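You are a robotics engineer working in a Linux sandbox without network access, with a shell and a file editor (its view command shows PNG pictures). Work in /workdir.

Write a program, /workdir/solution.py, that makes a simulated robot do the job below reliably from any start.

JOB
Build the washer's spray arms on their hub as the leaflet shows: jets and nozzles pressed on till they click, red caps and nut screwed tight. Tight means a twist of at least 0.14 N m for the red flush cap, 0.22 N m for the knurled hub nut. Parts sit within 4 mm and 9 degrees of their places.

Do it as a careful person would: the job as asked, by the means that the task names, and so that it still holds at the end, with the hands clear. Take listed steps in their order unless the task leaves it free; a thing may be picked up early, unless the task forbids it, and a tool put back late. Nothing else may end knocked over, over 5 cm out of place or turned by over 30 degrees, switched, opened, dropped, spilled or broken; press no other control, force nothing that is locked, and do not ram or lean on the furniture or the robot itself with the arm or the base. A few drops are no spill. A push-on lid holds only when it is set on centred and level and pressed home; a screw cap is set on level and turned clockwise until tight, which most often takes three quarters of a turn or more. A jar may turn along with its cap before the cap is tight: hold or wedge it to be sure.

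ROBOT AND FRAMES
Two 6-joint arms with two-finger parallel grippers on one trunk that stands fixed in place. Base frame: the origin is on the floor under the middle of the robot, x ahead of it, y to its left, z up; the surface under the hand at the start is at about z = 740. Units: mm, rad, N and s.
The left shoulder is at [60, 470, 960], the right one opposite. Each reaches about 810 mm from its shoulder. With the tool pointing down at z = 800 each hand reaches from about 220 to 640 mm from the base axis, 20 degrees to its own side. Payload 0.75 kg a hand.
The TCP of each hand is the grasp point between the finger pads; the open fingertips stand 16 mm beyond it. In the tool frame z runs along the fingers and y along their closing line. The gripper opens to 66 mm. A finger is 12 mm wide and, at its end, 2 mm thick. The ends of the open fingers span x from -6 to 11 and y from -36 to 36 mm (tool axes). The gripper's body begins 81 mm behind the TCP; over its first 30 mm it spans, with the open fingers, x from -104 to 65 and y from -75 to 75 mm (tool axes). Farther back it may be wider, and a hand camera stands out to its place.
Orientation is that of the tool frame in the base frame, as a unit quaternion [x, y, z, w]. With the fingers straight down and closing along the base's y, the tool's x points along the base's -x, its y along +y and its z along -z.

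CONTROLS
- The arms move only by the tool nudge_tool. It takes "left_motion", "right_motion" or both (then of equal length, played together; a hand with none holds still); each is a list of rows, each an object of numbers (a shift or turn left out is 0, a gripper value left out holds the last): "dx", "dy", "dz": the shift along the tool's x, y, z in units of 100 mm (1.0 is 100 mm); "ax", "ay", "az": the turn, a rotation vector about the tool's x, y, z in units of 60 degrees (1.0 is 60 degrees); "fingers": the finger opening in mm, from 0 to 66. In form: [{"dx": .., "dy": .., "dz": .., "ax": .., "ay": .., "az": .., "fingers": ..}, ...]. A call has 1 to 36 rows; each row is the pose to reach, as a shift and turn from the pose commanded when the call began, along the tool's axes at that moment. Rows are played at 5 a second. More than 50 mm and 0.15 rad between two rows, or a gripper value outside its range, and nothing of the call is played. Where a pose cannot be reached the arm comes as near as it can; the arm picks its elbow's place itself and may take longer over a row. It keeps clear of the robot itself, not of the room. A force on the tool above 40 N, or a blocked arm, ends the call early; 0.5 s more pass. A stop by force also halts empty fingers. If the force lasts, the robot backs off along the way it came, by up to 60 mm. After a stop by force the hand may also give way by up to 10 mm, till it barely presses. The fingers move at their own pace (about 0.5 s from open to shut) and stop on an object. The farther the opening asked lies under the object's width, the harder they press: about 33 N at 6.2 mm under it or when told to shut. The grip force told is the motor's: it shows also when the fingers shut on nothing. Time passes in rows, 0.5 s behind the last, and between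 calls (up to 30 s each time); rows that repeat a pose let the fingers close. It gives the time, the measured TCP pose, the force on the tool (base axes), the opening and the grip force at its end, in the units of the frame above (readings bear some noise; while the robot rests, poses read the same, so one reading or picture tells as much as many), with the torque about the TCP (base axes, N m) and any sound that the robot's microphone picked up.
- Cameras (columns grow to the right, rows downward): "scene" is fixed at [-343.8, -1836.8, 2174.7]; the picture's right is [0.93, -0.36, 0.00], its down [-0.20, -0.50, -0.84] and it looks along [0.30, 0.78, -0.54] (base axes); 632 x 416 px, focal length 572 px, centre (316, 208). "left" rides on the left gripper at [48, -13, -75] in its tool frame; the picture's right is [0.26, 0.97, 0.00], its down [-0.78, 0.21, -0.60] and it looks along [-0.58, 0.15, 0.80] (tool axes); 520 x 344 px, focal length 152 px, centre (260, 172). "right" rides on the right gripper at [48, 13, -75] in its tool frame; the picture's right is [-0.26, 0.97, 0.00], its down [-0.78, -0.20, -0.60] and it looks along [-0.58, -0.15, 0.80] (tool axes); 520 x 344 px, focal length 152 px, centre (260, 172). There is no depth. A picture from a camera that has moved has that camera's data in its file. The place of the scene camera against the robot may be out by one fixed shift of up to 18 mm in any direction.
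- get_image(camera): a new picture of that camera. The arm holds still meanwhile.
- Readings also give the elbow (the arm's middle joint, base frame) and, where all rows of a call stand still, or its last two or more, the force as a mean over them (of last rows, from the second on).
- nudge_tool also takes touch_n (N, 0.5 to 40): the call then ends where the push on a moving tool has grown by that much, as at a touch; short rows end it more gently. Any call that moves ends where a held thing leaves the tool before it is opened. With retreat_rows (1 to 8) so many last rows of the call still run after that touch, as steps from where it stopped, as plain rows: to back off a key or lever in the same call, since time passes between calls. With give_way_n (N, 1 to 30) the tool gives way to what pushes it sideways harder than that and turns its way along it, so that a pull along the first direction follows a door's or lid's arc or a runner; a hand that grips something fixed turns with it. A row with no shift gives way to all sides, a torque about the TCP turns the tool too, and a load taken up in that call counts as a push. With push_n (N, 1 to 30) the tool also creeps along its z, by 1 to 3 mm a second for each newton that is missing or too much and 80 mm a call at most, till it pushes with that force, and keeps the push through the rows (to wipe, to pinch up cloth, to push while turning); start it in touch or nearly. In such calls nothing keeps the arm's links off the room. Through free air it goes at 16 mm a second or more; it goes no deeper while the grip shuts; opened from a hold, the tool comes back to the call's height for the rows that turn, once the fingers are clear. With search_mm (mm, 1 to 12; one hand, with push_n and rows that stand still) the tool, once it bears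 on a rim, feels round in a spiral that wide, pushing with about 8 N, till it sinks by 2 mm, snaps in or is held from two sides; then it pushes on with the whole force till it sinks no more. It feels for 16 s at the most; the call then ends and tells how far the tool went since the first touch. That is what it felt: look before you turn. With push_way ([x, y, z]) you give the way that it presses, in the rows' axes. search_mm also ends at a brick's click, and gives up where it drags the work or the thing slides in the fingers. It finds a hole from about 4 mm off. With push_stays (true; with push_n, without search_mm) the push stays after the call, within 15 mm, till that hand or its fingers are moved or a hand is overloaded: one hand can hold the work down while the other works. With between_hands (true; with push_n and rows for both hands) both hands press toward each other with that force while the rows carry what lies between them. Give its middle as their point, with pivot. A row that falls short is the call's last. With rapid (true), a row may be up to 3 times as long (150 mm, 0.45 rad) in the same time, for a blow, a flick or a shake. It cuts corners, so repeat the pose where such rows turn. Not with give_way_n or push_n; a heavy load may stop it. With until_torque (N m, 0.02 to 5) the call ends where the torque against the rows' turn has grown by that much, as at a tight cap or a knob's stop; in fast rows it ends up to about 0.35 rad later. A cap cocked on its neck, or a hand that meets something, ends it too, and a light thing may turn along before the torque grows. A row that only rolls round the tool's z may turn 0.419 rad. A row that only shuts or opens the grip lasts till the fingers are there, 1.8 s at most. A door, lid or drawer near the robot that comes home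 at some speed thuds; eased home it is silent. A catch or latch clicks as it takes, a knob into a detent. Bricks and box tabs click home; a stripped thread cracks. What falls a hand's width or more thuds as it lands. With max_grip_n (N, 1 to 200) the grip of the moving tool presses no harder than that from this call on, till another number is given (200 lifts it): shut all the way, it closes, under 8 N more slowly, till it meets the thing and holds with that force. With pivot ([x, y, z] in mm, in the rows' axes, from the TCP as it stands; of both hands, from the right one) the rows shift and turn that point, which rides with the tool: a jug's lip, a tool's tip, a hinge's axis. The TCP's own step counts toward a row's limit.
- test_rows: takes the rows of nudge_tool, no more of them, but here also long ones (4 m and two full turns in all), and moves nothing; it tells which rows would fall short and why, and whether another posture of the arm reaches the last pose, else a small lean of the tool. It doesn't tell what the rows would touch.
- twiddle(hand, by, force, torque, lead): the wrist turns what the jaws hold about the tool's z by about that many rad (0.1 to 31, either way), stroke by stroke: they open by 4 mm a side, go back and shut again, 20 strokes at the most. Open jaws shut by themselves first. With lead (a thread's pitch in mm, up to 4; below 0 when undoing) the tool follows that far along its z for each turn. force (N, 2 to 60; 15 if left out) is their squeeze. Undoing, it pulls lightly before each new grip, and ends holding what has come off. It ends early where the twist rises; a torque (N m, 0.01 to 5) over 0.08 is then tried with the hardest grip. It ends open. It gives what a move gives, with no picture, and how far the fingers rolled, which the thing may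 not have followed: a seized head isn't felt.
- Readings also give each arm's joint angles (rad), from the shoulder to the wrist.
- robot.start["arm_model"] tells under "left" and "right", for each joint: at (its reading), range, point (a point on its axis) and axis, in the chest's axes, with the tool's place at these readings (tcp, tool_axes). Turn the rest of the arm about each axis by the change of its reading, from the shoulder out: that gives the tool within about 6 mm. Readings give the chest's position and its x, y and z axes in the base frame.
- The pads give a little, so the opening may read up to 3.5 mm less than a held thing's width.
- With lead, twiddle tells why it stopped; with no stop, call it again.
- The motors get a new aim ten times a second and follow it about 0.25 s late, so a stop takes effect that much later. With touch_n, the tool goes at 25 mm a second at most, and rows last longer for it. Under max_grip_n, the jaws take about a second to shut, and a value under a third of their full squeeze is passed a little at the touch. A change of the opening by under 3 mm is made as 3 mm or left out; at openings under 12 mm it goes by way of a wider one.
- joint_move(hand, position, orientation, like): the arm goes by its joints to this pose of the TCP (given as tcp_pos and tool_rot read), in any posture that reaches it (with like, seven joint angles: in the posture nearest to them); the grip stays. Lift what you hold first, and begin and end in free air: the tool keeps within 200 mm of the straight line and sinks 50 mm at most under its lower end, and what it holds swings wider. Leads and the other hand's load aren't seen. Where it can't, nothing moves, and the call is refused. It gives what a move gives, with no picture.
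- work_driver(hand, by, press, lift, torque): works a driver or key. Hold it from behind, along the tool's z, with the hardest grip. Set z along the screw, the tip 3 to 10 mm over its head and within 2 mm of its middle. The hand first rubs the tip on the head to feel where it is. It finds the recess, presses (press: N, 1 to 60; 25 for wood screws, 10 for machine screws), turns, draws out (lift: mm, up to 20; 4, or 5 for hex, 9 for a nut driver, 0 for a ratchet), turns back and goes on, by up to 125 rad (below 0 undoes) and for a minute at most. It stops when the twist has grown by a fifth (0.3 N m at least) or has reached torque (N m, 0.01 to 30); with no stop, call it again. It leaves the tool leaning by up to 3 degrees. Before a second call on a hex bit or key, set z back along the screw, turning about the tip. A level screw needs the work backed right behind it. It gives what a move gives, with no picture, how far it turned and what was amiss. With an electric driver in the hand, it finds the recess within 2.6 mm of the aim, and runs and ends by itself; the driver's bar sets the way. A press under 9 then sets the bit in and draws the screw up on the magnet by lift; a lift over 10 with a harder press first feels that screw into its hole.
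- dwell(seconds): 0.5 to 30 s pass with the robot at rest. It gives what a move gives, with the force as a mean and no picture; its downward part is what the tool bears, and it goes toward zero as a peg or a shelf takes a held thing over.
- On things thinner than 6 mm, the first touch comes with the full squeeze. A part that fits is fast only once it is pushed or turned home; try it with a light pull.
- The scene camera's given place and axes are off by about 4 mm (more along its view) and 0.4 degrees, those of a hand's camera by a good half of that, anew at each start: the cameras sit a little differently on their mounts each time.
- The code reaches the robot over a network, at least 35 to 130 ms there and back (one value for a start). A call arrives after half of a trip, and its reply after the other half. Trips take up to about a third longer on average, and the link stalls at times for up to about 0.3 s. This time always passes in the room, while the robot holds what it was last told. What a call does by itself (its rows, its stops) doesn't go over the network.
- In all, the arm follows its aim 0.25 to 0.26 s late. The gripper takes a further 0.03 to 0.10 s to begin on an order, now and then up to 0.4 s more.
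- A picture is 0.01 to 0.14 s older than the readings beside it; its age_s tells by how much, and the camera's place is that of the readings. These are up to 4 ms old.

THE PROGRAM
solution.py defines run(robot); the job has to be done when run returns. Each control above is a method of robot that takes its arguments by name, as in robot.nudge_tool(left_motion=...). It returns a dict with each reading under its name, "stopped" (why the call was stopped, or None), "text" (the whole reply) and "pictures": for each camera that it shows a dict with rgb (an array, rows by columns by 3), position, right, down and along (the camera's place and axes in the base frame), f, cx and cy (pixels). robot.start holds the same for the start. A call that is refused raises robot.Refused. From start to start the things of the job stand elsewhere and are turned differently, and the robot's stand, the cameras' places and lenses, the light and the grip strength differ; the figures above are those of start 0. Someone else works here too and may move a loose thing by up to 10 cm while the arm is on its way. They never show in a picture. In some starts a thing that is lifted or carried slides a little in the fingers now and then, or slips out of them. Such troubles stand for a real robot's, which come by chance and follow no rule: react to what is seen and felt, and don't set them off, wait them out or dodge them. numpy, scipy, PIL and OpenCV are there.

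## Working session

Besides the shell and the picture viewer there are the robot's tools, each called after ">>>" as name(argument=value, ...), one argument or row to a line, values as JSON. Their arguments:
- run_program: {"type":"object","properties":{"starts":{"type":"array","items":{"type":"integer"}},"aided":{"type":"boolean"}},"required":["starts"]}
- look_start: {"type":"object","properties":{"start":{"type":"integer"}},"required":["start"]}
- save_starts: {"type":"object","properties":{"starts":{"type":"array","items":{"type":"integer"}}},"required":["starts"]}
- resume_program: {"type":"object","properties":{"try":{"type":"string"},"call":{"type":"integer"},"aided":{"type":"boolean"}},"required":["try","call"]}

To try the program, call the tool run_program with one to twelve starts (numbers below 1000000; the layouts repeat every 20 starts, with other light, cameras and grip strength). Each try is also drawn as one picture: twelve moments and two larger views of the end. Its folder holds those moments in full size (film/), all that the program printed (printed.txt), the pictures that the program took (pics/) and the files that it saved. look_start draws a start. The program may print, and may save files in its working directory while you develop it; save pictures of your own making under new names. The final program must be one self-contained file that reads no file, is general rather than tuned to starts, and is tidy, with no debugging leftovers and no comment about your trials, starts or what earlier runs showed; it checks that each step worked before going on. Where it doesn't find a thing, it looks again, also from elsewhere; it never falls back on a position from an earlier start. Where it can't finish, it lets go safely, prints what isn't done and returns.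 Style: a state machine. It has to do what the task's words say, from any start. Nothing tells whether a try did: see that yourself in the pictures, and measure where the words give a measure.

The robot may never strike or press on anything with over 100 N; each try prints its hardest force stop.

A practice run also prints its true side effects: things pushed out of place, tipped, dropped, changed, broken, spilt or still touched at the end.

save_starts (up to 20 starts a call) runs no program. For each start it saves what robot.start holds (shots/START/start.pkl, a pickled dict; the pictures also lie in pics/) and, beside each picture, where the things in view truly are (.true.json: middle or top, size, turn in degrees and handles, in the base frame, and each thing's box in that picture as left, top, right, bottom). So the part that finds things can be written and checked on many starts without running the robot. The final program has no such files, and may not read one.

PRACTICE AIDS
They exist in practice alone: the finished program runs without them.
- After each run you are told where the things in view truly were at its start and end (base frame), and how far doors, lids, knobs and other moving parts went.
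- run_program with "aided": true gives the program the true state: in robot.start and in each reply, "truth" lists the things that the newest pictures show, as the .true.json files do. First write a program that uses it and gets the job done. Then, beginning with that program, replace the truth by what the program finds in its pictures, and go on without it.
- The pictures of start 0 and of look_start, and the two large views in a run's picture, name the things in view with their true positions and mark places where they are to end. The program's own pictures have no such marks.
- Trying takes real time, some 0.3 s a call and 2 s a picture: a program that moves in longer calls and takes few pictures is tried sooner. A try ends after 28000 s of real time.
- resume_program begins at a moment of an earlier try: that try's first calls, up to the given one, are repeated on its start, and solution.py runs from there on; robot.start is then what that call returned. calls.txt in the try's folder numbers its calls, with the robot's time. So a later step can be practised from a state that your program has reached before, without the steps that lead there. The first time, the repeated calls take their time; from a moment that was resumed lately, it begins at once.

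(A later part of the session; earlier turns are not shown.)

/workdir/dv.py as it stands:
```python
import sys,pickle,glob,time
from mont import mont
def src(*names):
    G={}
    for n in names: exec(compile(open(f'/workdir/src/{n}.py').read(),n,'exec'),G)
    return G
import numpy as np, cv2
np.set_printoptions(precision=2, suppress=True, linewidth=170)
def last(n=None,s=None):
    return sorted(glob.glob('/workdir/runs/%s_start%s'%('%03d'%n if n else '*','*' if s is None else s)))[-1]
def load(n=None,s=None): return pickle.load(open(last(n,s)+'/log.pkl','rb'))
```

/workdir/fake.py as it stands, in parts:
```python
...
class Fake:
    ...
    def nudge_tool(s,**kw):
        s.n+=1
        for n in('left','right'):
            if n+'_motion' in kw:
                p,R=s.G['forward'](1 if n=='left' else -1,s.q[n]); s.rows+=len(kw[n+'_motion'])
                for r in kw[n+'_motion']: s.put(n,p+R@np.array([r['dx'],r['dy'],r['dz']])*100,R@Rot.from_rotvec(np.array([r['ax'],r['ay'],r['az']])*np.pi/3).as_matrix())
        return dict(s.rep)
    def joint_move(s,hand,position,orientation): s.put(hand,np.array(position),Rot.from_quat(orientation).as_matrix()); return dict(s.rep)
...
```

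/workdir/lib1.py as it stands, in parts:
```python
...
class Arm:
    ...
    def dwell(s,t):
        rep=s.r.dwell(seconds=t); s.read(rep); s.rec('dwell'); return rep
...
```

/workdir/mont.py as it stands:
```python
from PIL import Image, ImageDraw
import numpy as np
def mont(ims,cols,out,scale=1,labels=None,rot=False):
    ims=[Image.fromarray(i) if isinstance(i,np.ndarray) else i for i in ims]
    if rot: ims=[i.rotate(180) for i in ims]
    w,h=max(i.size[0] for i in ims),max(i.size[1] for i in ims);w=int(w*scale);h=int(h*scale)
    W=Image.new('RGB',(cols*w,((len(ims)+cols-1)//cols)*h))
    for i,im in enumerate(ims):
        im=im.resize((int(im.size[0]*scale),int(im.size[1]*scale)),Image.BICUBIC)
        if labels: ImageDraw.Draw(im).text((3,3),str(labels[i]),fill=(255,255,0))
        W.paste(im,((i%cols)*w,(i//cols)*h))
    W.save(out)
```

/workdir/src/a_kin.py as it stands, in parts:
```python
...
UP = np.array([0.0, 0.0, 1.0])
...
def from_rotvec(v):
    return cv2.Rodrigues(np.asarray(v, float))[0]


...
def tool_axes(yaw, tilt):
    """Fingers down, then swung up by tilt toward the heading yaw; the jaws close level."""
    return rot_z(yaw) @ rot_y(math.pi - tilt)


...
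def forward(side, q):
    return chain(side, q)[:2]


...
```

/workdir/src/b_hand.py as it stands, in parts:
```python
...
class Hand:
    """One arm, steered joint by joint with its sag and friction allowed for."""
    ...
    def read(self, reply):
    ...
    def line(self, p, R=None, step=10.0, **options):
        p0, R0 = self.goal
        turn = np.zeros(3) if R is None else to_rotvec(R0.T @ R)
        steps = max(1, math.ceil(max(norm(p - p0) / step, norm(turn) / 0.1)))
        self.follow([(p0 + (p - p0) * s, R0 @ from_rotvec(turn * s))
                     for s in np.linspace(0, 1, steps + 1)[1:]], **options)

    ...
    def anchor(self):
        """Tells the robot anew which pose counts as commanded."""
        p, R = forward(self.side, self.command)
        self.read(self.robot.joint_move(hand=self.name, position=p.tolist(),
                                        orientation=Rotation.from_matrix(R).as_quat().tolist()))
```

```bash
cd /workdir && cat > sj.py <<'EOF'
# joint-space history of commands and readings from a log
from dv import *
from scipy.spatial.transform import Rotation as Rot
G=src('a_kin','b_hand')
def hist(n,s):
    L,N=load(n,s)
    class R0: pass
    r=R0(); r.start=L[0][2]; H={k:G['Hand'](r,k) for k in('left','right')}; out=[]
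    state={}; cur='survey'
    for i,tag,k in N:
        if tag[0]=='>' and tag[1:] in 'survey fetch put_down line_up slide_on press start_thread tighten search finish'.split(): state[i+1]=tag[1:]
    for i,(name,kw,rep) in enumerate(L):
        cur=state.get(i,cur)
        if name=='joint_move':
            h=H[kw['hand']]; h.command=G['inverse'](h.side,np.array(kw['position']),Rot.from_quat(kw['orientation']).as_matrix(),h.q[3]); h.read(rep)
        if name=='nudge_tool' and isinstance(rep,dict):
            for k,h in H.items():
                if k+'_motion' in kw:
                    p,R=G['forward'](h.side,h.command); cs=[h.command]
                    for x in kw[k+'_motion']:
                        cs.append(G['inverse'](h.side,p+R@np.array([x['dx'],x['dy'],x['dz']])*100,R@Rot.from_rotvec(np.array([x['ax'],x['ay'],x['az']])*np.pi/3).as_matrix(),cs[-1][3]))
                    q0=h.q; h.read(rep); h.command=cs[-1]
                    out.append(dict(i=i,hand=k,side=h.side,cs=np.array(cs),q0=q0,q=h.q,state=cur,g=G['gravity_torque'](h.side,h.q),F=h.force,T=h.torque,t=rep['time_s']))
    return out
if __name__=='__main__':
    D=hist(int(sys.argv[1]),int(sys.argv[2]))
    for d in D:
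        if int(sys.argv[3])<=d['i']<=int(sys.argv[4]):
            print(d['i'],d['hand'][0],len(d['cs'])-1,'dc',np.round((d['cs'][-1]-d['cs'][0])*1e3,0).astype(int),'dq',np.round((d['q']-d['q0'])*1e3,1),'e',np.round((d['cs'][-1]-d['q']+G['SAG']*d['g'])*1e3,1))
EOF
python3 sj.py 22 0 60 138; python3 sj.py 22 5 229 235
```

```text
60 l 22 dc [-200  767 -801 -102 -644 -291] dq [-190.5  776.9 -809.3  -94.9 -629.6 -298.1] e [-1.2 10.8 -3.  -7.1 -6.6  5.3]
62 l 7 dc [ -1  68  36  -2 -86   6] dq [ -0.2  66.1  28.2  -6.2 -94.   10.9] e [-1.6 13.1  4.9 -2.9  1.  -0.1]
64 l 5 dc [ -1  38 -20   5 -30  -5] dq [ -0.2  39.3 -10.6  -0.9 -24.1   0.9] e [-2.5 11.7 -5.   3.  -5.  -5.6]
65 l 3 dc [ -1   9  15   1 -11  -3] dq [ -0.1   6.1   6.4  -0.  -19.2  -1.5] e [-3.  15.   3.3  4.5  3.3 -7.1]
66 l 5 dc [0 0 0 0 0 0] dq [-0.1  1.   0.1 -0.3 -2.4  0.1] e [-2.9 13.9  3.2  4.7  5.7 -7.1]
67 l 1 dc [  5 -11  -5  -5  -5   5] dq [ 0.   0.3 -0.7  0.6 -0.5 -2.5] e [ 2.4  2.7 -0.7 -0.5  1.6  0. ]
68 l 3 dc [  0 -39   9   0  27   2] dq [  0.1 -18.3  -0.3  -3.   29.2   0.6] e [  2.5 -18.5   8.2   2.9  -0.8   1.2]
69 l 14 dc [ 315 -467  296    6  178   -1] dq [ 316.2 -476.9  303.9    7.6  165.     0.3] e [  1.7 -12.5   0.5   1.5  12.3  -0.5]
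71 l 5 dc [  0  45  55 -20 -76  11] dq [ -0.7  18.6  52.3 -12.8 -68.4   6. ] e [ 2.7 14.3  2.6 -6.   5.   4.6]
73 l 7 dc [-10  38  19  -2 -41   3] dq [ -2.7  40.1  17.8  -7.2 -42.1   4.8] e [-4.5 12.6  3.  -1.1  6.4  2.5]
74 l 2 dc [1 0 0 5 3 0] dq [0.  0.2 1.6 1.7 1.8 1.2] e [-4.  12.2  1.6  2.2  8.   1.6]
75 l 2 dc [  1   0 -13   0   0   0] dq [-0.2  3.8 -7.5  1.3 13.   1.5] e [-3.2  8.1 -3.5  1.2 -5.1 -0.1]
76 l 2 dc [  1 -26  14   0  -8  -5] dq [ -0.1  -4.4   4.7  -1.8 -15.1   0.3] e [ -2.4 -13.7   5.9   2.6   1.8  -5.2]
77 l 2 dc [ 1  0  1  0  2 -1] dq [-0.  -0.3  0.5 -0.   0.  -0. ] e [ -1.7 -13.4   6.4   3.    3.8  -6.2]
78 l 9 dc [  1  43  15   0 -34   0] dq [  0.   17.1  15.8  -1.7 -33.1   0.3] e [-1.2 12.2  5.9  4.3  2.9 -6.2]
79 l 5 dc [  0  20  13  -1 -32   1] dq [ -0.3  16.7   8.5  -1.3 -31.4   1.2] e [-1.2 15.2  9.8  4.6  2.2 -6.2]
80 l 4 dc [  0  16   8  -1 -24   1] dq [ -0.4  15.6   8.9  -1.5 -25.    1.4] e [-0.9 15.4  9.1  5.3  3.  -6.7]
81 l 4 dc [  0  17   7  -1 -24   1] dq [  0.   16.    7.6  -1.7 -23.9   2.1] e [-1.1 16.   8.7  6.2  3.1 -7.8]
82 l 4 dc [  0  17   6  -1 -23   1] dq [  0.1  15.9   6.5  -1.3 -22.4   1.9] e [-1.4 17.   8.2  6.6  2.6 -8.7]
83 l 4 dc [  0  17   5  -1 -22   1] dq [ -0.   19.6   2.7  -1.9 -19.2   0.3] e [-1.5 14.2 10.4  7.5 -0.1 -7.9]
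84 l 4 dc [  0  19   4  -1 -24   1] dq [ -0.3  20.2   4.3  -1.5 -24.4   1.5] e [-1.4 13.5 10.4  7.8  0.6 -8.3]
85 l 5 dc [  0  21   3  -1 -24   1] dq [  0.1  21.1   3.1  -4.6 -23.9   5.3] e [ -1.7  13.3  10.4  11.2   0.5 -12.3]
86 l 3 dc [  0  12   1  -1 -13   1] dq [  0.1  11.9   1.7  -1.4 -12.8   1.6] e [ -1.9  13.1   9.9  11.9   0.5 -13.1]
87 l 1 dc [  3 -15  -9 -12   2  10] dq [-0.   1.2  1.   2.8 -3.6 -7.1] e [ 1.5 -3.  -0.5 -2.5  5.9  4.5]
88 l 3 dc [0 0 0 0 0 0] dq [ 0.7 -0.9  0.7 -1.6  7.4 -0.2] e [ 0.9 -2.2 -1.2 -0.9 -1.5  4.7]
89 l 4 dc [  0 -52 -12   5  48  -6] dq [ -0.6 -41.8  -5.1   9.8  43.9  -6.9] e [  1.8 -12.9  -8.3  -5.3   2.9   5.9]
91 l 18 dc [-448  -88   11   30  523  282] dq [-441.4 -113.3   -3.7   22.1  521.9  284.2] e [-5.1 11.3  6.3  2.2 -0.2  3.5]
93 l 7 dc [  -3   74   30    1 -105    0] dq [  -1.1   71.9   30.3    0.1 -102.9   -0.5] e [-7.2 13.5  5.9  3.2 -2.5  4.1]
95 l 9 dc [  -3   86   14    1 -100    0] dq [ -3.2  87.8  13.    0.3 -99.6   1.1] e [-6.9 11.9  6.2  3.4 -2.5  3. ]
96 l 3 dc [ -1  10   0   1 -11   0] dq [ -0.4   9.8   0.6  -0.2 -10.4  -0. ] e [-7.2 12.4  6.   4.4 -3.4  3. ]
97 l 5 dc [0 0 0 0 0 0] dq [-0.3  0.2  0.   0.3 -0.1  1.1] e [-6.8 12.2  6.   4.  -3.3  1.9]
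98 l 1 dc [  5 -12  -6  -3   1   0] dq [-0.   0.2 -0.  -0.  -0.2  0. ] e [-2.3  0.  -0.   1.  -1.7  1.9]
99 l 3 dc [  0 -43  -8   0  34   0] dq [  0.4 -26.3  -0.6   4.8  31.9  -4.9] e [ -2.5 -17.1  -6.9  -3.6   0.3   6.5]
100 l 20 dc [  453   171  -846     4   694 -1139] dq [  451.4   148.2  -839.3    -2.9   696.  -1127. ] e [ -0.7   9.6 -11.6   3.3  -1.8  -5.3]
102 l 5 dc [  2 -28 105 -17 -98   9] dq [ -1.3  -2.7  84.2  -9.9 -95.3  -2.5] e [  3.  -15.2   9.6  -4.1  -4.6   5.8]
104 l 7 dc [  1  34  68   6 -76   1] dq [  1.1   9.4  66.3  -5.9 -74.8   7.8] e [ 3.   9.  11.4  7.7 -6.2 -1.4]
105 l 2 dc [ 1 -1  3  2 -1 -6] dq [-0.1 -0.1 19.6  7.5 -8.8 -1.3] e [ 3.8  8.4 -5.7  2.2  1.2 -5.9]
106 l 2 dc [  1  -1 -22  -5   5  -2] dq [  0.2   1.  -14.5  -1.9   4.4  -1.9] e [  4.2   6.9 -12.8  -0.8   2.4  -5.9]
107 l 2 dc [  1 -25  -1   0   1  -1] dq [  0.7  -0.3 -11.6  -1.5  12.9  -1.2] e [  4.1 -18.3  -1.8   0.9  -9.   -5.6]
108 l 2 dc [ 0 -1 17  4 -7  0] dq [ -0.1  -1.7   8.1   6.3 -13.6  -1.9] e [  4.2 -17.6   6.7  -1.   -2.   -4. ]
109 l 9 dc [  0  35  27  -5 -34   5] dq [ -0.1   6.6  28.4  -6.6 -33.6  -0.5] e [ 4.2 10.5  4.9  0.9 -2.   1.7]
110 l 5 dc [  0  11  21   2 -32   0] dq [  0.    9.9  21.2  -2.  -32.6   1.1] e [ 4.1 11.8  4.4  5.4 -1.2  1.1]
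111 l 5 dc [  0  12  17   0 -29   0] dq [ -0.2  13.7  13.   -0.3 -24.   -0.4] e [ 4.1 10.2  8.4  5.6 -6.4  1.9]
112 l 5 dc [  0  13  14   0 -27   0] dq [  0.7  10.6  20.7  -2.  -31.9   0.8] e [ 3.3 12.6  2.   7.5 -1.8  1.6]
113 l 5 dc [  0  15  13   0 -27   0] dq [ -0.9  16.2   8.   -0.2 -23.8   0.1] e [ 4.  11.4  6.5  7.6 -5.5  1.8]
114 l 5 dc [  0  15  10   0 -25   0] dq [ -0.2  14.6  11.4   1.2 -27.5  -0.7] e [ 4.  12.2  4.7  6.3 -3.   2.9]
115 l 4 dc [  0  14   7   0 -21   0] dq [  0.5  14.9   6.1  -1.8 -19.6   1.9] e [ 3.4 11.5  5.4  7.9 -4.5  1.3]
116 l 1 dc [ -4 -17  -5  -8   1  -4] dq [ 0.3  0.3 -0.1 -2.7  1.7 -1.3] e [-1.1 -5.6  0.5  2.8 -4.8 -1.1]
117 l 3 dc [0 0 0 0 0 0] dq [-0.2 -0.1 -0.3  1.7  0.2 -0.5] e [-0.9 -5.5  0.8  1.1 -5.  -0.6]
118 l 7 dc [  1 -69 -51   2 103  -4] dq [  0.9 -59.7 -40.4   0.6  96.8   0.2] e [ -1.2 -15.4  -9.6   2.6   1.5  -5.1]
120 l 33 dc [-1100  -592  1125    20  -511   835] dq [-1095.6  -605.6  1102.1    20.7  -503.3   826.5] e [ -5.7 -11.2  11.    1.9  -5.8   3.7]
122 l 7 dc [  -1  128   28   -1 -128    1] dq [  -0.9  107.2   32.3    0.2 -132.7    3.3] e [-6.2 10.6  5.4  0.8 -1.1  1.5]
124 l 6 dc [ -1  73   6  -4 -78   0] dq [ -2.3  72.8   7.   -3.1 -79.9   1.5] e [-5.1 11.5  3.6  0.   0.7  0.2]
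125 l 3 dc [  1  15 -14   0 -12   0] dq [ 0.3 15.9 -4.9 -0.9 -3.5  0.8] e [-4.9 10.5 -5.2  1.3 -8.4 -1. ]
126 l 5 dc [0 0 0 0 0 0] dq [ 0.1 -0.  -1.2 -0.8 -5.2  4.8] e [-4.9 10.6 -3.9  2.1 -3.1 -5.8]
127 l 1 dc [  5 -11   4  -1  -1   4] dq [-0.  -0.   0.1 -0.5 -2.3  0.3] e [-0.3 -0.9 -0.3  1.7 -1.3 -2.3]
128 l 3 dc [  0 -53  -7   1  45  -1] dq [ -0.6 -44.1  -0.5   4.1  46.   -4.4] e [  0.5 -10.3  -6.8  -1.7  -2.8   1.5]
129 l 31 dc [1027  322 -944    2  653 -528] dq [1024.2  299.3 -946.2   -1.1  644.4 -524.5] e [ 3.3 19.2 -1.8  1.3  5.6 -2.5]
131 l 5 dc [-14  31  49   4 -80  -5] dq [ -5.   33.5  46.9  -0.2 -76.   -2. ] e [-6.1 17.2  0.   6.   1.4 -5.4]
133 l 4 dc [  0  14  10   2 -22  -1] dq [ -0.7  15.3   5.2   4.  -19.4  -2.9] e [-5.9 15.6  4.7  4.4 -1.6 -3.7]
134 l 2 dc [  0 -25   3   0  -2   0] dq [-0.9  0.8  6.7  2.5 -7.6 -0.4] e [ -5.  -10.5   0.7   2.4   4.3  -3.3]
135 l 2 dc [  1  -1 -12  -4   4   0] dq [ 0.1 -0.8  0.5 -4.   5.   0.2] e [ -4.6 -11.1 -11.5   2.8   3.   -3.2]
136 l 2 dc [ 0 -1 -2  3  0  0] dq [-0.8 -0.1 -4.7  1.3  6.2 -1. ] e [ -3.4 -11.8  -8.5   5.   -3.3  -2.1]
137 l 2 dc [10 -1 12  1 -4  5] dq [ 0.9 -0.9  0.6  0.2 -5.1  1.5] e [  5.3 -11.7   2.7   5.3  -2.3   0.9]
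138 l 7 dc [  0  43  12   0 -29   0] dq [  1.6   5.6   8.3   0.7 -32.4   3.3] e [ 3.9 25.3  6.   5.1  1.6 -2.6]
230 r 4 dc [  2  16   6   0 -22   0] dq [  6.5  21.9   5.   -4.8 -17.7   0.8] e [ 4.1  6.4  4.5  2.4 -3.   1.4]
231 r 2 dc [-10 -25  -1   3  -2   0] dq [-0.4 -0.5  0.5  2.6 -4.9  0.1] e [ -5.1 -17.9   3.3   2.9   0.1   1.2]
232 r 2 dc [ -2  -3 -12   1   2   0] dq [-2.3 -5.6 -5.   3.5  3.9  0.3] e [ -4.4 -15.1  -3.6   0.2  -1.2   0.7]
233 r 2 dc [ 0  1 12 -2 -2  0] dq [-0.2 -0.2  4.7  2.7 -6.1 -1.7] e [ -4.3 -14.2   3.8  -4.9   2.9   2.2]
234 r 2 dc [  0  23 -11  -2   3   1] dq [-0.3 -0.5  1.  -0.  -0.5 -0.2] e [-4.1  9.4 -7.8 -7.   6.5  2.9]
235 r 7 dc [  0  20  18  -2 -27   1] dq [ -0.2  19.3  -0.5  -6.4 -14.2   2.9] e [-3.7  9.8 10.9 -2.8 -6.5  0.7]
```

```bash
cd /workdir && cat > src/t_noise.py <<'EOF'
def run(robot):
    h=Hand(robot,'left'); h.anchor()
    h.line(np.array([450,200,950.]),tool_axes(-0.5,0),step=30,rest=3)
    q0=h.q.copy()
    def show(tag,rep):
        h.read(rep); print(tag,'%.1f'%rep['time_s'],np.round((h.q-q0)*1e3,1),np.round((np.array(rep['left_joint angles'])[[0,1,3,4,5,6]]-q0)*1e3),h.force)
    for i in range(10): show('z1',robot.nudge_tool(left_motion=[dict(dx=0)]))
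    for i in range(5): show('dw',robot.dwell(seconds=1))
    for i in range(6): show('z8',robot.nudge_tool(left_motion=[dict(dx=0)]*8))
    for i in range(4): show('other',robot.nudge_tool(right_motion=[dict(dx=0)]*2))
    for i in range(6): show('touch',robot.nudge_tool(left_motion=[dict(dx=0)]*2,touch_n=30))
    p, R = forward(h.side, h.command)
    for i in range(6): show('jm',robot.joint_move(hand='left', position=p.tolist(),orientation=Rotation.from_matrix(R).as_quat().tolist()))
    for i in range(6): show('tiny',robot.nudge_tool(left_motion=[dict(dx=1e-4)]))
EOF
cat src/a_kin.py src/b_hand.py src/t_noise.py > solution.py
```

```text
(no output)
```

>>> run_program(
  starts=[0],
)

```text
start 0: the program ran to its end; ended at 51 s after 45 calls; force stops 0; side effects: none; picture: runs/023_start0/film.png
truly, at the start (base frame, mm): grey wash arm middle [501.0, 338.0, 756.0], turned 1.0 degrees; black rinse arm middle [430.0, -178.0, 752.0], turned 0.0 degrees; green spacer middle [437.0, -243.0, 753.0], turned -52.0 degrees; white thrust ring middle [555.0, 261.0, 744.0], turned 20.0 degrees; white thrust ring middle [629.0, 213.0, 744.0], turned 131.0 degrees; blue jet middle [385.0, 593.0, 749.0], turned 18.0 degrees; blue jet middle [502.0, 415.0, 749.0], turned 17.0 degrees; blue jet middle [695.0, 466.0, 749.0], turned -66.0 degrees; blue jet middle [390.0, 462.0, 749.0], turned -26.0 degrees; red flush cap middle [331.0, 469.0, 748.0], turned -65.0 degrees; red flush cap middle [604.0, 432.0, 748.0], turned -29.0 degrees; yellow nozzle middle [425.0, -129.0, 748.0], turned 18.0 degrees; yellow nozzle middle [321.0, -24.0, 748.0], turned 177.0 degrees; yellow nozzle middle [548.0, -225.0, 748.0], turned -10.0 degrees; yellow nozzle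 middle [323.0, 143.0, 748.0], turned 46.0 degrees; yellow nozzle middle [372.0, 148.0, 748.0], turned -154.0 degrees
truly, at the end (base frame, mm): grey wash arm middle [501.0, 338.0, 756.0], turned 1.0 degrees; black rinse arm middle [430.0, -178.0, 752.0], turned 0.0 degrees; green spacer middle [437.0, -243.0, 753.0], turned -52.0 degrees; white thrust ring middle [555.0, 261.0, 744.0], turned 20.0 degrees; white thrust ring middle [629.0, 213.0, 744.0], turned 131.0 degrees; blue jet middle [385.0, 593.0, 749.0], turned 18.0 degrees; blue jet middle [502.0, 415.0, 749.0], turned 17.0 degrees; blue jet middle [695.0, 466.0, 749.0], turned -66.0 degrees; blue jet middle [390.0, 462.0, 749.0], turned -26.0 degrees; red flush cap middle [331.0, 469.0, 748.0], turned -65.0 degrees; red flush cap middle [604.0, 432.0, 748.0], turned -29.0 degrees; yellow nozzle middle [425.0, -129.0, 748.0], turned 18.0 degrees; yellow nozzle middle [321.0, -24.0, 748.0], turned 177.0 degrees; yellow nozzle middle [548.0, -225.0, 748.0], turned -10.0 degrees; yellow nozzle middle [323.0, 143.0, 748.0], turned 46.0 degrees; yellow nozzle middle [372.0, 148.0, 748.0], turned -154.0 degrees
  1. -1.] [-2.43  2.11 -0.08]
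z8 25.4 [ 2.3  4.3 -8.2  1.   0.5 -1.3] [ 3.  4. -9.  1.  1. -1.] [-2.4   1.63 -0.17]
z8 27.5 [ 2.5  4.7 -8.5  1.   0.6 -1.1] [ 3.  6. -9.  1.  1. -1.] [-1.99  1.42 -0.05]
z8 29.7 [ 2.7  4.8 -8.7  1.1  0.6 -1. ] [ 3.  6. -9.  1.  1. -1.] [-2.07  1.53  0.18]
z8 31.9 [ 2.6  4.8 -8.7  1.3  0.6 -1.7] [ 3.  6. -9.  1.  1. -3.] [-1.72  1.15 -0.14]
other 32.8 [ 2.7  5.1 -8.8  1.3  0.4 -1.6] [ 3.  6. -9.  1.  1. -3.] [-1.55  1.16  0.04]
other 33.8 [ 2.7  5.4 -9.3  1.3  0.9 -1.6] [  3.   6. -11.   1.   1.  -3.] [-1.75  0.9   0.16]
other 34.8 [ 2.7  5.4 -9.3  1.3  0.9 -1.6] [  3.   6. -11.   1.   1.  -3.] [-1.49  1.05 -0.1 ]
other 35.7 [ 2.7  5.4 -9.3  1.3  0.9 -1.6] [  3.   6. -11.   1.   1.  -3.] [-1.55  1.11  0.05]
touch 36.7 [ 2.9  5.6 -9.4  1.3  0.7 -1.5] [  3.   6. -11.   1.   1.  -3.] [-1.43  1.22  0.28]
touch 37.7 [ 2.9  5.6 -9.4  1.3  0.7 -1.5] [  3.   6. -11.   1.   1.  -3.] [-1.34  0.85  0.05]
touch 38.6 [ 2.9  5.6 -9.4  1.3  0.7 -1.5] [  3.   6. -11.   1.   1.  -3.] [-1.29  1.   -0.24]
touch 39.6 [ 2.9  5.6 -9.4  1.3  0.7 -1.5] [  3.   6. -11.   1.   1.  -3.] [-1.32  0.73 -0.11]
touch 40.6 [  2.8   6.4 -10.6   1.3   0.6  -1.5] [  3.   6. -11.   1.   1.  -3.] [-1.05  0.74  0.1 ]
touch 41.5 [  2.9   6.4 -10.6   1.2   0.6  -1.4] [  4.   6. -11.   1.   1.  -3.] [-1.26  0.69 -0.19]
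jm 42.3 [  2.9   6.4 -10.6   1.2   0.6  -1.4] [  4.   6. -11.   1.   1.  -3.] [-1.9  1.1  0.5]
jm 43.1 [  3.2   6.6 -10.9   1.    0.7  -3. ] [  4.   7. -11.   1.   1.  -3.] [-1.5  1.7 -0.5]
jm 43.9 [  3.2   6.7 -10.8   1.    0.5  -3. ] [  4.   7. -11.   1.   1.  -3.] [-2.   1.3  1.4]
jm 44.6 [  3.2   6.7 -10.8   1.    0.5  -3. ] [  4.   7. -11.   1.   1.  -3.] [-2.1  1.1  1.1]
jm 45.4 [  3.3   7.  -10.9   1.    0.4  -2.9] [  4.   7. -11.   1.   1.  -3.] [-2.   0.6  0.4]
jm 46.2 [  3.3   7.  -10.9   1.    0.4  -2.9] [  4.   7. -11.   1.   1.  -3.] [-2.3  1.4  0.5]
tiny 46.9 [  3.3   7.  -10.9   1.    0.4  -2.9] [  4.   7. -11.   1.   1.  -3.] [-1.31  1.09  0.66]
tiny 47.7 [  3.5   7.3 -10.9   1.1   0.2  -2.7] [  4.   7. -11.   1.   1.  -3.] [-1.3   1.17  0.55]
tiny 48.5 [  3.5   7.3 -10.9   1.1   0.2  -2.7] [  4.   7. -11.   1.   1.  -3.] [-1.51  1.19  0.32]
tiny 49.2 [  3.5   7.3 -10.9   1.1   0.2  -2.7] [  4.   7. -11.   1.   1.  -3.] [-1.6   1.35  0.37]
tiny 50.0 [  3.6   7.5 -11.    1.1  -0.   -2.6] [  4.   7. -11.   1.   1.  -3.] [-1.17  1.14  0.44]
tiny 50.8 [  3.6   7.5 -11.    1.1  -0.   -2.6] [  4.   7. -11.   1.   1.  -3.] [-1.07  1.19  0.73]
```

```bash
cd /workdir && head -20 runs/023_start0/printed.txt
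```

```text
z1 4.1 [ 0.   0.2 -0.6  0.   0.1  0. ] [ 1.  0. -2. -0.  1. -1.] [-6.88  4.86 -1.4 ]
z1 4.9 [ 0.1  0.5 -1.4  0.   0.5  0.1] [ 1.  2. -2. -0.  1. -1.] [-6.49  4.59 -1.31]
z1 5.7 [ 0.3  0.6 -1.6  0.1  0.4  0.2] [ 1.  2. -2. -0.  1. -1.] [-6.23  4.41 -1.56]
z1 6.4 [ 0.3  1.1 -2.7  0.1  1.   0.2] [ 1.  2. -4. -0.  1. -1.] [-5.88  4.16 -1.37]
z1 7.2 [ 0.5  1.2 -2.8  0.1  1.   0.3] [ 1.  2. -4. -0.  1. -1.] [-5.84  4.24 -1.41]
z1 8.0 [ 1.2  1.8 -3.8 -0.5 -0.3 -0.5] [ 1.  2. -4. -0.  1. -1.] [-5.22  3.79 -1.23]
z1 8.7 [ 1.4  1.9 -4.  -0.4 -0.4 -0.4] [ 1.  2. -4. -0.  1. -1.] [-5.35  3.44 -0.85]
z1 9.5 [ 1.4  2.2 -4.8 -0.4 -0.  -0.3] [ 1.  2. -5. -0.  1. -1.] [-4.66  3.55 -1.17]
z1 10.3 [ 1.6  2.3 -5.  -0.4 -0.  -0.2] [ 1.  2. -5. -0.  1. -1.] [-4.88  3.43 -0.74]
z1 11.0 [ 1.6  2.5 -5.3 -0.6 -0.1 -0.2] [ 3.  2. -5. -0.  1. -1.] [-4.74  3.15 -0.92]
dw 12.6 [ 1.9  2.6 -5.7 -0.5  0.   0. ] [ 3.  2. -5. -0.  1. -1.] [-4.62  3.2  -0.79]
dw 14.2 [ 1.7  3.5 -6.9 -0.6  0.6 -0.1] [ 3.  4. -7. -0.  1. -1.] [-3.98  2.62 -0.54]
dw 15.7 [ 1.8  3.6 -7.1 -0.5  0.6 -0. ] [ 3.  4. -7. -0.  1. -1.] [-3.6   2.67 -0.56]
dw 17.3 [ 1.9  3.9 -7.6 -0.5  0.5  0. ] [ 3.  4. -7. -0.  1. -1.] [-3.26  2.25 -0.47]
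dw 18.8 [ 2.   4.  -7.8 -0.5  0.5  0.1] [ 3.  4. -7. -0.  1. -1.] [-3.14  2.55 -0.3 ]
z8 21.0 [ 2.2  4.7 -8.9 -0.4  0.9  0.3] [ 3.  4. -9. -0.  1. -1.] [-2.88  1.98 -0.09]
z8 23.2 [ 2.7  4.3 -8.3 -0.3  1.  -0.8] [ 3.  4. -9.  1.  1. -1.] [-2.43  2.11 -0.08]
z8 25.4 [ 2.3  4.3 -8.2  1.   0.5 -1.3] [ 3.  4. -9.  1.  1. -1.] [-2.4   1.63 -0.17]
z8 27.5 [ 2.5  4.7 -8.5  1.   0.6 -1.1] [ 3.  6. -9.  1.  1. -1.] [-1.99  1.42 -0.05]
z8 29.7 [ 2.7  4.8 -8.7  1.1  0.6 -1. ] [ 3.  6. -9.  1.  1. -1.] [-2.07  1.53  0.18]
```

```bash
cd /workdir && cat > src/t_noise.py <<'EOF'
def run(robot):
    h=Hand(robot,'left'); h.anchor()
    h.line(np.array([450,200,950.]),tool_axes(-0.5,0),step=30,rest=3)
    q0=h.command.copy(); p0,R0=forward(1,q0)
    out=open('o.txt','w')
    def show(tag,rep):
        h.read(rep); print(tag,'%.1f'%rep['time_s'],np.round((h.q-q0)*1e3,1),np.round(forward(1,h.q)[0]-p0,1),h.force.round(1),file=out)
    for i in range(6):
        robot.nudge_tool(left_motion=[dict(dz=-.1),dict(dz=-.2)]); show('dn20',robot.nudge_tool(left_motion=[dict(dz=.1),dict(dz=.2),dict(dz=.2)]))
    for i in range(6):
        show('cyc',robot.nudge_tool(left_motion=[dict(dz=-.1),dict(dz=-.2),dict(dz=-.1),dict(dz=0),dict(dz=0)]))
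    for i in range(6):
        show('cyc1',robot.nudge_tool(left_motion=[dict(dz=-.01),dict(dz=0),dict(dz=0)]))
    for i in range(6):
        show('pm1',robot.nudge_tool(left_motion=[dict(dz=-.01*(-1)**i)]*2))
    for i in range(6):
        show('cycT',robot.nudge_tool(left_motion=[dict(dz=-.1),dict(dz=-.2),dict(dz=-.1),dict(dz=0),dict(dz=0)],touch_n=39))
    qq=Rotation.from_matrix(R0).as_quat().tolist()
    for i in range(6):
        robot.joint_move(hand='left', position=(p0+UP*20).tolist(),orientation=qq)
        show('jm',robot.joint_move(hand='left', position=p0.tolist(),orientation=qq))
    out.close()
EOF
cat src/a_kin.py src/b_hand.py src/t_noise.py > solution.py
```

```text
(no output)
```

>>> run_program(
  starts=[0],
)

```text
start 0: the program ran to its end; ended at 63 s after 50 calls; force stops 0; side effects: none; picture: runs/024_start0/film.png
truly, at the start (base frame, mm): grey wash arm middle [501.0, 338.0, 756.0], turned 1.0 degrees; black rinse arm middle [430.0, -178.0, 752.0], turned 0.0 degrees; green spacer middle [437.0, -243.0, 753.0], turned -52.0 degrees; white thrust ring middle [555.0, 261.0, 744.0], turned 20.0 degrees; white thrust ring middle [629.0, 213.0, 744.0], turned 131.0 degrees; blue jet middle [385.0, 593.0, 749.0], turned 18.0 degrees; blue jet middle [502.0, 415.0, 749.0], turned 17.0 degrees; blue jet middle [695.0, 466.0, 749.0], turned -66.0 degrees; blue jet middle [390.0, 462.0, 749.0], turned -26.0 degrees; red flush cap middle [331.0, 469.0, 748.0], turned -65.0 degrees; red flush cap middle [604.0, 432.0, 748.0], turned -29.0 degrees; yellow nozzle middle [425.0, -129.0, 748.0], turned 18.0 degrees; yellow nozzle middle [321.0, -24.0, 748.0], turned 177.0 degrees; yellow nozzle middle [548.0, -225.0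, 748.0], turned -10.0 degrees; yellow nozzle middle [323.0, 143.0, 748.0], turned 46.0 degrees; yellow nozzle middle [372.0, 148.0, 748.0], turned -154.0 degrees
truly, at the end (base frame, mm): grey wash arm middle [501.0, 338.0, 756.0], turned 1.0 degrees; black rinse arm middle [430.0, -178.0, 752.0], turned 0.0 degrees; green spacer middle [437.0, -243.0, 753.0], turned -52.0 degrees; white thrust ring middle [555.0, 261.0, 744.0], turned 20.0 degrees; white thrust ring middle [629.0, 213.0, 744.0], turned 131.0 degrees; blue jet middle [385.0, 593.0, 749.0], turned 18.0 degrees; blue jet middle [502.0, 415.0, 749.0], turned 17.0 degrees; blue jet middle [695.0, 466.0, 749.0], turned -66.0 degrees; blue jet middle [390.0, 462.0, 749.0], turned -26.0 degrees; red flush cap middle [331.0, 469.0, 748.0], turned -65.0 degrees; red flush cap middle [604.0, 432.0, 748.0], turned -29.0 degrees; yellow nozzle middle [425.0, -129.0, 748.0], turned 18.0 degrees; yellow nozzle middle [321.0, -24.0, 748.0], turned 177.0 degrees; yellow nozzle middle [548.0, -225.0, 748.0], turned -10.0 degrees; yellow nozzle middle [323.0, 143.0, 748.0], turned 46.0 degrees; yellow nozzle middle [372.0, 148.0, 748.0], turned -154.0 degrees
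```

```bash
cd /workdir && cat runs/024_start0/o.txt
```

```text
dn20 5.5 [-6.1  6.2  3.5  1.8  1.   3.3] [ 0.6  2.7 -4. ] [ 1.4 -0.7  3. ]
dn20 7.6 [-5.2  6.3  2.9  1.7  2.   2.5] [ 0.3  2.4 -3.9] [ 1.7 -0.7  2.2]
dn20 9.7 [-5.1  6.6  2.4  1.6  2.   2.6] [ 0.4  2.3 -3.9] [ 1.5 -0.2  2.3]
dn20 11.9 [-4.5  7.   2.6  1.7  1.3  3. ] [ 0.3  2.  -4.1] [ 2.3 -0.2  2.5]
dn20 14.2 [-4.4  8.  -0.8  1.7  3.6  3.1] [ 0.6  1.8 -3.6] [ 0.9 -1.   2.3]
dn20 16.4 [-4.1  7.2  3.3  1.6  0.9  2. ] [ 0.1  1.9 -4.4] [ 1.8 -1.2  2.1]
cyc 17.9 [-4.   7.5  2.1  1.6  1.   2. ] [ 0.3  1.7 -4.2] [ 1.1 -1.3  2.5]
cyc 19.5 [-3.7  7.6  1.6  1.6  2.4  2.2] [ 0.1  1.7 -4.1] [ 1.3 -1.   1.9]
cyc 21.1 [-3.7 10.4 -2.3  1.6  2.4  2.2] [ 0.9  1.2 -4.3] [ 0.1 -0.9  3.2]
cyc 22.7 [-3.7 10.   1.7  2.1  0.7  2.2] [ 0.3  1.4 -5.3] [ 1.6 -1.1  2.2]
cyc 24.2 [-3.5 10.   5.4  2.2 -1.6  2.3] [-0.2  1.6 -6.4] [ 3.1 -1.8  2.2]
cyc 25.8 [-3.6 10.   7.1  2.8 -1.7  1.9] [-0.6  1.8 -6.9] [ 2.3 -1.4  2.4]
cyc1 27.0 [-2.8 10.   7.5  1.6 -1.9  2.6] [-0.7  1.7 -7. ] [ 1.4 -1.4  1.6]
cyc1 28.1 [-2.8 10.4  7.2  2.  -0.9  2.5] [-0.8  1.8 -7.1] [ 1.5 -1.2  1.4]
cyc1 29.3 [-2.8 10.4  7.8  1.8 -1.1  1.2] [-0.9  1.8 -7.3] [ 1.  -1.9  1.9]
cyc1 30.7 [-2.7 10.6  8.2  1.8 -1.3  1.3] [-1.   1.8 -7.5] [-1.2  0.2  0.6]
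cyc1 31.8 [-2.7 11.4  7.   1.   0.9  1.4] [-1.   2.  -7.5] [-1.1  0.5  1.4]
cyc1 33.0 [-2.4 11.4  7.2  1.   0.8  1.6] [-1.1  2.  -7.6] [-1.4  1.1 -0.2]
pm1 34.0 [-2.4 11.4  7.2  1.   0.8  1.6] [-1.1  2.  -7.6] [-1.   1.   0.2]
pm1 34.9 [-2.4 11.6  7.3  1.   0.6  1.6] [-1.1  1.9 -7.7] [-0.9  0.6 -0.5]
pm1 35.9 [-2.2 11.5  7.4  1.1  0.7  1.7] [-1.2  1.9 -7.7] [-0.3  0.8  0.6]
pm1 36.9 [-2.2 11.7  7.5  1.1  0.5  1.7] [-1.2  1.8 -7.8] [-1.6  0.6  0.7]
pm1 37.8 [-2.2 11.7  7.5  1.1  0.5  1.7] [-1.2  1.8 -7.8] [-1.3  1.2 -0.3]
pm1 38.8 [-2.  11.3  8.4  1.1 -0.1  1.8] [-1.3  1.9 -7.9] [0.6 0.5 0.8]
cycT 41.2 [-2.6 11.5 -0.4  2.7  3.6  1.2] [-0.1  0.9 -5.4] [ 2.1 -0.4  3.3]
cycT 43.5 [-2.1 10.9  2.9  2.3  0.3  1.6] [-0.4  0.9 -6.1] [ 3.2 -2.   1.7]
cycT 45.9 [-2.  11.5  2.7  2.3 -0.7  1.7] [-0.2  0.7 -6.3] [ 2.4 -2.5  2.3]
cycT 48.3 [-1.8 11.8  0.2  2.3  0.5  1.8] [ 0.1  0.5 -5.7] [2.1 0.1 2.2]
cycT 50.7 [-1.8 11.4  3.1  2.1 -0.9  0.5] [-0.3  0.7 -6.4] [ 2.5 -2.3  3. ]
cycT 53.0 [-1.9 11.5  3.   2.6  1.1  0.3] [-0.6  0.9 -6.4] [ 3.1 -1.5  1.3]
jm 54.7 [-2.  11.5  2.7  2.6  1.2  0.2] [-0.5  0.9 -6.3] [ 3.2 -1.2  1.8]
jm 56.4 [-1.9 11.   0.1  2.1  3.1  0.4] [-0.3  0.8 -5.3] [ 2.  -1.4  2.6]
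jm 58.1 [-1.8 10.6  1.   2.1  2.5  0.4] [-0.4  0.8 -5.4] [ 2.8 -1.4  2.1]
jm 59.7 [-1.7 11.2  1.1  2.2  2.   0.5] [-0.4  0.7 -5.7] [ 2.1 -1.1  1.9]
jm 61.4 [-1.8 11.2  2.5  2.6  1.5  0.4] [-0.6  0.8 -6.1] [ 2.7 -2.4  2. ]
jm 63.1 [-1.6 11.2 -1.   2.2  3.3  0.6] [-0.2  0.5 -5.1] [ 2.  -0.9  2.3]
```

```bash
cd /workdir && cat > sj2.py <<'EOF'
from sj import *
D=hist(int(sys.argv[1]),int(sys.argv[2]))
for d in D:
    if int(sys.argv[3])<=d['i']<=int(sys.argv[4]):
        J=G['jacobian'](d['side'],d['q']); tau=J[:3].T@d['F']/1000+J[3:].T@d['T']
        e=d['cs'][-1]-d['q']+G['SAG']*d['g']
        n=-tau/G['STIFFNESS']-e
        print(d['i'],d['hand'][0],len(d['cs'])-1,'tau/K',np.round(-tau/G['STIFFNESS']*1e3,1),'n',np.round(n*1e3,1),'xyz',np.round(J[:3]@(n*[0,1,1,0,1,0]),1),'sum %.1f'%(n[[1,2,4]].sum()*1e3))
EOF
python3 sj2.py 22 0 60 138
```

```text
60 l 22 tau/K [  1.3  -2.6 -11.3  -0.8 -22.9  -5.3] n [  2.6 -13.5  -8.3   6.3 -16.3 -10.6] xyz [ 6.5 -3.  12.7] sum -38.0
62 l 7 tau/K [-0.4  5.4  4.2 -0.5  3.  -4.8] n [ 1.2 -7.7 -0.7  2.3  2.  -4.7] xyz [ 1.1 -0.5  4.9] sum -6.5
64 l 5 tau/K [  9.4  -3.3 -12.1   0.3 -22.9  -3.3] n [ 11.9 -15.1  -7.1  -2.7 -17.9   2.4] xyz [ 7.7 -3.6 13.2] sum -40.1
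65 l 3 tau/K [3.6 5.6 5.3 0.6 5.4 0.2] n [ 6.6 -9.4  2.  -3.8  2.1  7.3] xyz [ 0.8 -0.4  5. ] sum -5.4
66 l 5 tau/K [-2.9  8.3  4.8 -0.1  1.7 -1.7] n [ 0.1 -5.6  1.6 -4.9 -4.   5.5] xyz [ 1.2 -0.6  3.3] sum -8.0
67 l 1 tau/K [-3.5  0.3  0.8 -0.6  0.6 -2.9] n [-5.9 -2.4  1.5 -0.1 -1.  -2.9] xyz [ 0.2 -0.1  1.1] sum -1.9
68 l 3 tau/K [-0.2 -3.2  6.7 -0.1 17.5 -0.1] n [-2.7 15.4 -1.6 -3.  18.2 -1.3] xyz [ -5.2   2.5 -10.4] sum 32.0
69 l 14 tau/K [ 0.1 -0.6  9.8 -0.1 20.7  0.2] n [-1.6 11.9  9.3 -1.6  8.4  0.7] xyz [ -3.2   3.  -10.6] sum 29.6
71 l 5 tau/K [ 1.6  5.2  5.2  0.1  4.3 -0.3] n [-1.2 -9.1  2.6  6.1 -0.7 -4.9] xyz [-0.1  0.1  4.1] sum -7.2
73 l 7 tau/K [-10.9   1.4   0.9  -1.1   0.9   2.5] n [ -6.4 -11.2  -2.1   0.   -5.5  -0. ] xyz [ 1.9 -1.8  7.3] sum -18.9
74 l 2 tau/K [-4.7  3.4  2.3  0.4  1.5  4.9] n [-0.8 -8.8  0.7 -1.8 -6.6  3.3] xyz [ 1.2 -1.2  5. ] sum -14.6
75 l 2 tau/K [  3.   -3.3 -11.9   0.4 -19.3   4.2] n [  6.2 -11.4  -8.4  -0.7 -14.2   4.3] xyz [ 4.5 -4.2 10.2] sum -33.9
76 l 2 tau/K [ 5.2  1.2 12.   1.1 21.1  0.3] n [ 7.6 14.9  6.1 -1.5 19.3  5.6] xyz [ -4.8   4.6 -11.8] sum 40.3
77 l 2 tau/K [-4.1 -0.3  9.8 -0.8 18.4 -2.4] n [-2.4 13.1  3.4 -3.9 14.6  3.8] xyz [-3.5  3.3 -9.5] sum 31.1
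78 l 9 tau/K [-2.6  6.2  3.   0.2  0.   5. ] n [-1.4 -6.  -2.9 -4.1 -2.9 11.2] xyz [ 1.5 -1.4  4.5] sum -11.7
79 l 5 tau/K [-2.5  7.8  9.5 -0.2 10.7  0.4] n [-1.3 -7.3 -0.3 -4.8  8.5  6.7] xyz [-0.5  0.5  3.5] sum 0.9
80 l 4 tau/K [-6.   8.6  9.7 -0.9 10.8 -1.4] n [-5.1 -6.8  0.6 -6.2  7.7  5.3] xyz [-0.6  0.6  3. ] sum 1.5
81 l 4 tau/K [6.2 5.9 8.1 1.3 9.5 4.1] n [  7.3 -10.1  -0.6  -4.8   6.4  11.9] xyz [ 0.2 -0.1  5.3] sum -4.3
82 l 4 tau/K [-5.8  7.4  8.  -0.7  8.6 -0.4] n [-4.4 -9.6 -0.2 -7.3  6.   8.3] xyz [ 0.2 -0.1  4.9] sum -3.8
83 l 4 tau/K [10.7  8.   8.1  1.6  7.7  1.9] n [12.2 -6.3 -2.3 -5.9  7.7  9.9] xyz [ 0.2 -0.1  3.6] sum -0.8
84 l 4 tau/K [0.9 8.9 9.5 0.5 9.6 2.8] n [ 2.3 -4.6 -0.9 -7.4  8.9 11.1] xyz [-0.4  0.5  2.1] sum 3.5
85 l 5 tau/K [5.5 6.5 7.5 1.2 7.7 2.8] n [  7.2  -6.8  -2.9 -10.    7.1  15. ] xyz [ 0.7 -0.5  4.1] sum -2.6
86 l 3 tau/K [8.  5.5 6.8 1.2 7.3 0.2] n [  9.9  -7.5  -3.2 -10.7   6.8  13.3] xyz [ 0.9 -0.7  4.6] sum -3.8
87 l 1 tau/K [ 0.1 -3.9 -0.6 -0.1  2.5  0.9] n [-1.4 -0.9 -0.1  2.4 -3.5 -3.6] xyz [ 0.6 -0.6  0.8] sum -4.5
88 l 3 tau/K [ 5.  -2.5 -1.1  0.3  0.1 -0.9] n [ 4.2 -0.3  0.1  1.1  1.6 -5.5] xyz [-0.2  0.2  0. ] sum 1.4
89 l 4 tau/K [-12.7  -9.4  -7.1  -1.7  -4.9  -1.2] n [-14.5   3.4   1.2   3.6  -7.9  -7.1] xyz [ 0.3 -0.4 -1.7] sum -3.2
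91 l 18 tau/K [-1.3  4.3  4.1  0.4  2.6  2.5] n [ 3.8 -7.  -2.1 -1.8  2.8 -1.1] xyz [ 0.9 -0.3  3.8] sum -6.4
93 l 7 tau/K [-1.9  4.6  4.6  0.2  3.   5.1] n [ 5.3 -8.9 -1.4 -3.   5.5  1. ] xyz [ 0.7 -0.2  4.5] sum -4.8
95 l 9 tau/K [3.4 4.1 4.4 0.9 3.5 2.7] n [10.3 -7.8 -1.7 -2.5  6.  -0.4] xyz [ 1.  -0.3  4. ] sum -3.6
96 l 3 tau/K [5.6 4.6 3.  1.1 0.4 2.6] n [12.8 -7.8 -3.  -3.3  3.8 -0.3] xyz [ 1.9 -0.6  4.3] sum -6.9
97 l 5 tau/K [-6.1  6.6  4.5  0.6  1.1  9.2] n [ 0.7 -5.6 -1.5 -3.4  4.4  7.3] xyz [ 0.8 -0.2  2.9] sum -2.7
98 l 1 tau/K [-11.4  -1.2  -2.5   0.6  -1.7   8.6] n [-9.1 -1.3 -2.5 -0.4 -0.   6.7] xyz [ 1.2 -0.4  1.1] sum -3.8
99 l 3 tau/K [ 2.7 -6.2 -0.1  0.5  7.2 -1.8] n [ 5.2 11.   6.8  4.1  7.  -8.3] xyz [-5.8  1.8 -6.6] sum 24.7
100 l 20 tau/K [  0.   -9.5 -16.6  -1.8 -33.8  -2.4] n [  0.7 -19.1  -5.   -5.1 -32.    2.9] xyz [ 5.8 -5.4 11.9] sum -56.2
102 l 5 tau/K [-0.3  0.1 10.5 -0.3 30.8  5.3] n [-3.3 15.3  0.9  3.8 35.4 -0.5] xyz [-5.9  5.5 -8.7] sum 51.6
104 l 7 tau/K [6.4 1.1 2.5 2.8 4.8 8.4] n [ 3.4 -7.9 -9.  -4.8 11.   9.8] xyz [ 0.4 -0.4  7. ] sum -5.9
105 l 2 tau/K [  4.7  -8.7 -13.2  -0.7 -21.4  -4.4] n [  0.9 -17.1  -7.5  -2.9 -22.6   1.5] xyz [ 5.7 -5.3 11.5] sum -47.2
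106 l 2 tau/K [  7.4  -6.9  -9.4   1.5 -15.1  -3.1] n [  3.2 -13.8   3.4   2.2 -17.5   2.8] xyz [ 2.8 -2.6  6.6] sum -28.0
107 l 2 tau/K [ 11.  -11.4  -9.8   0.9  -7.5  -0.1] n [ 6.9  6.9 -8.  -0.1  1.5  5.5] xyz [ 0.8 -0.7 -1.5] sum 0.4
108 l 2 tau/K [-4.5 -0.7 11.5 -0.9 33.4 -5.7] n [-8.7 16.9  4.8  0.2 35.4 -1.6] xyz [ -7.    6.5 -10.8] sum 57.2
109 l 9 tau/K [ 2.3  2.8  3.8  0.   5.3 -3.1] n [-2.  -7.7 -1.2 -0.9  7.4 -4.9] xyz [-0.3  0.3  4.6] sum -1.5
110 l 5 tau/K [9.8 2.3 2.3 2.7 2.  1. ] n [ 5.7 -9.4 -2.1 -2.7  3.2 -0.1] xyz [ 0.6 -0.6  5.8] sum -8.3
111 l 5 tau/K [ 8.4  2.4  2.5  1.4  2.3 -0.5] n [ 4.3 -7.8 -5.9 -4.2  8.7 -2.4] xyz [ 0.5 -0.5  6.1] sum -5.0
112 l 5 tau/K [12.9  1.3  0.5  3.5 -1.4  4.4] n [  9.7 -11.3  -1.5  -4.    0.4   2.9] xyz [ 1.3 -1.2  6.7] sum -12.4
113 l 5 tau/K [ 4.2  2.1  2.5  1.2  2.7 -0.5] n [ 0.2 -9.3 -3.9 -6.4  8.1 -2.3] xyz [ 0.6 -0.5  6.3] sum -5.1
114 l 5 tau/K [3.4 2.6 3.  1.9 3.3 5.3] n [-0.6 -9.6 -1.7 -4.4  6.3  2.4] xyz [ 0.5 -0.4  5.8] sum -5.0
115 l 4 tau/K [5.6 0.9 1.8 1.7 2.9 3.6] n [  2.2 -10.6  -3.6  -6.2   7.3   2.2] xyz [ 1.  -0.9  6.9] sum -6.9
116 l 1 tau/K [-0.3 -4.1 -0.4 -1.   5.8 -0.2] n [ 0.8  1.5 -0.9 -3.8 10.7  0.9] xyz [-1.5  1.4 -0.5] sum 11.2
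117 l 3 tau/K [-1.3 -1.   2.1 -0.2  6.6 -4. ] n [-0.4  4.5  1.3 -1.4 11.6 -3.4] xyz [-2.5  2.3 -2.8] sum 17.3
118 l 7 tau/K [ 6.7 -8.1 -6.3  1.2 -3.3 -3.6] n [ 8.   7.3  3.4 -1.4 -4.8  1.4] xyz [-0.6  0.5 -5. ] sum 5.9
120 l 33 tau/K [-2.7 -0.1  8.2 -1.3 14.3 -1.6] n [ 3.  11.1 -2.7 -3.2 20.1 -5.3] xyz [-4.  -1.4 -3.3] sum 28.4
122 l 7 tau/K [-2.7  2.9  2.3 -1.   0.4 -0.8] n [ 3.4 -7.7 -3.1 -1.8  1.5 -2.3] xyz [2.2 0.8 3.3] sum -9.3
124 l 6 tau/K [0.6 3.2 2.6 0.  0.5 0.9] n [ 5.6 -8.2 -1.1  0.  -0.1  0.8] xyz [1.9 0.7 3. ] sum -9.4
125 l 3 tau/K [ -2.4  -2.1  -8.3  -0.2 -12.1   3.4] n [  2.5 -12.6  -3.1  -1.4  -3.8   4.4] xyz [4.4 1.6 4.9] sum -19.5
126 l 5 tau/K [-0.9 -0.4 -5.4 -0.4 -9.1  0.1] n [  4.  -11.   -1.5  -2.5  -6.    5.9] xyz [3.8 1.4 4.1] sum -18.5
127 l 1 tau/K [ 1.1 -1.8 -0.4  0.6  0.8  3.4] n [ 1.4 -0.9 -0.1 -1.2  2.1  5.7] xyz [-0.2 -0.1  0.3] sum 1.1
128 l 3 tau/K [ 8.6 -4.3 -4.   1.5 -2.3  0.9] n [ 8.   6.   2.8  3.2  0.4 -0.7] xyz [-2.3 -0.8 -2.6] sum 9.2
129 l 31 tau/K [ 3.2  4.4  4.   0.8  2.  -3.1] n [ -0.1 -14.9   5.8  -0.5  -3.6  -0.6] xyz [ 0.3 -0.2  6.1] sum -12.7
131 l 5 tau/K [-0.4  4.   3.5  1.   2.2  4.2] n [  5.7 -13.2   3.5  -5.    0.7   9.6] xyz [ 0.3 -0.2  5.9] sum -9.0
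133 l 4 tau/K [-0.7  5.8  4.8  0.6  2.4 -4.2] n [ 5.2 -9.7  0.  -3.9  4.  -0.4] xyz [ 0.3 -0.2  5.1] sum -5.7
134 l 2 tau/K [-0.6  0.1  9.8  1.3 23.   2.4] n [ 4.5 10.6  9.1 -1.2 18.7  5.7] xyz [-6.2  4.9 -8. ] sum 38.4
135 l 2 tau/K [-2.3 -5.8 -3.8 -1.6 -0.1 -4.2] n [ 2.4  5.3  7.7 -4.5 -3.2 -1. ] xyz [-1.9  1.5 -4.9] sum 9.9
136 l 2 tau/K [ 4.1 -6.8 -5.5 -0.  -3.  -2.5] n [ 7.5  5.   3.  -5.   0.3 -0.4] xyz [-1.3  1.  -3.4] sum 8.3
137 l 2 tau/K [-5.  -0.2  7.2 -0.3 16.4  3.5] n [-10.2  11.5   4.4  -5.7  18.7   2.5] xyz [-5.1  4.1 -7.2] sum 34.7
138 l 7 tau/K [-2.9 16.6 10.1  0.1 -1.5  3.7] n [-6.8 -8.8  4.1 -5.  -3.1  6.2] xyz [ 0.4 -0.3  3.5] sum -7.8
```

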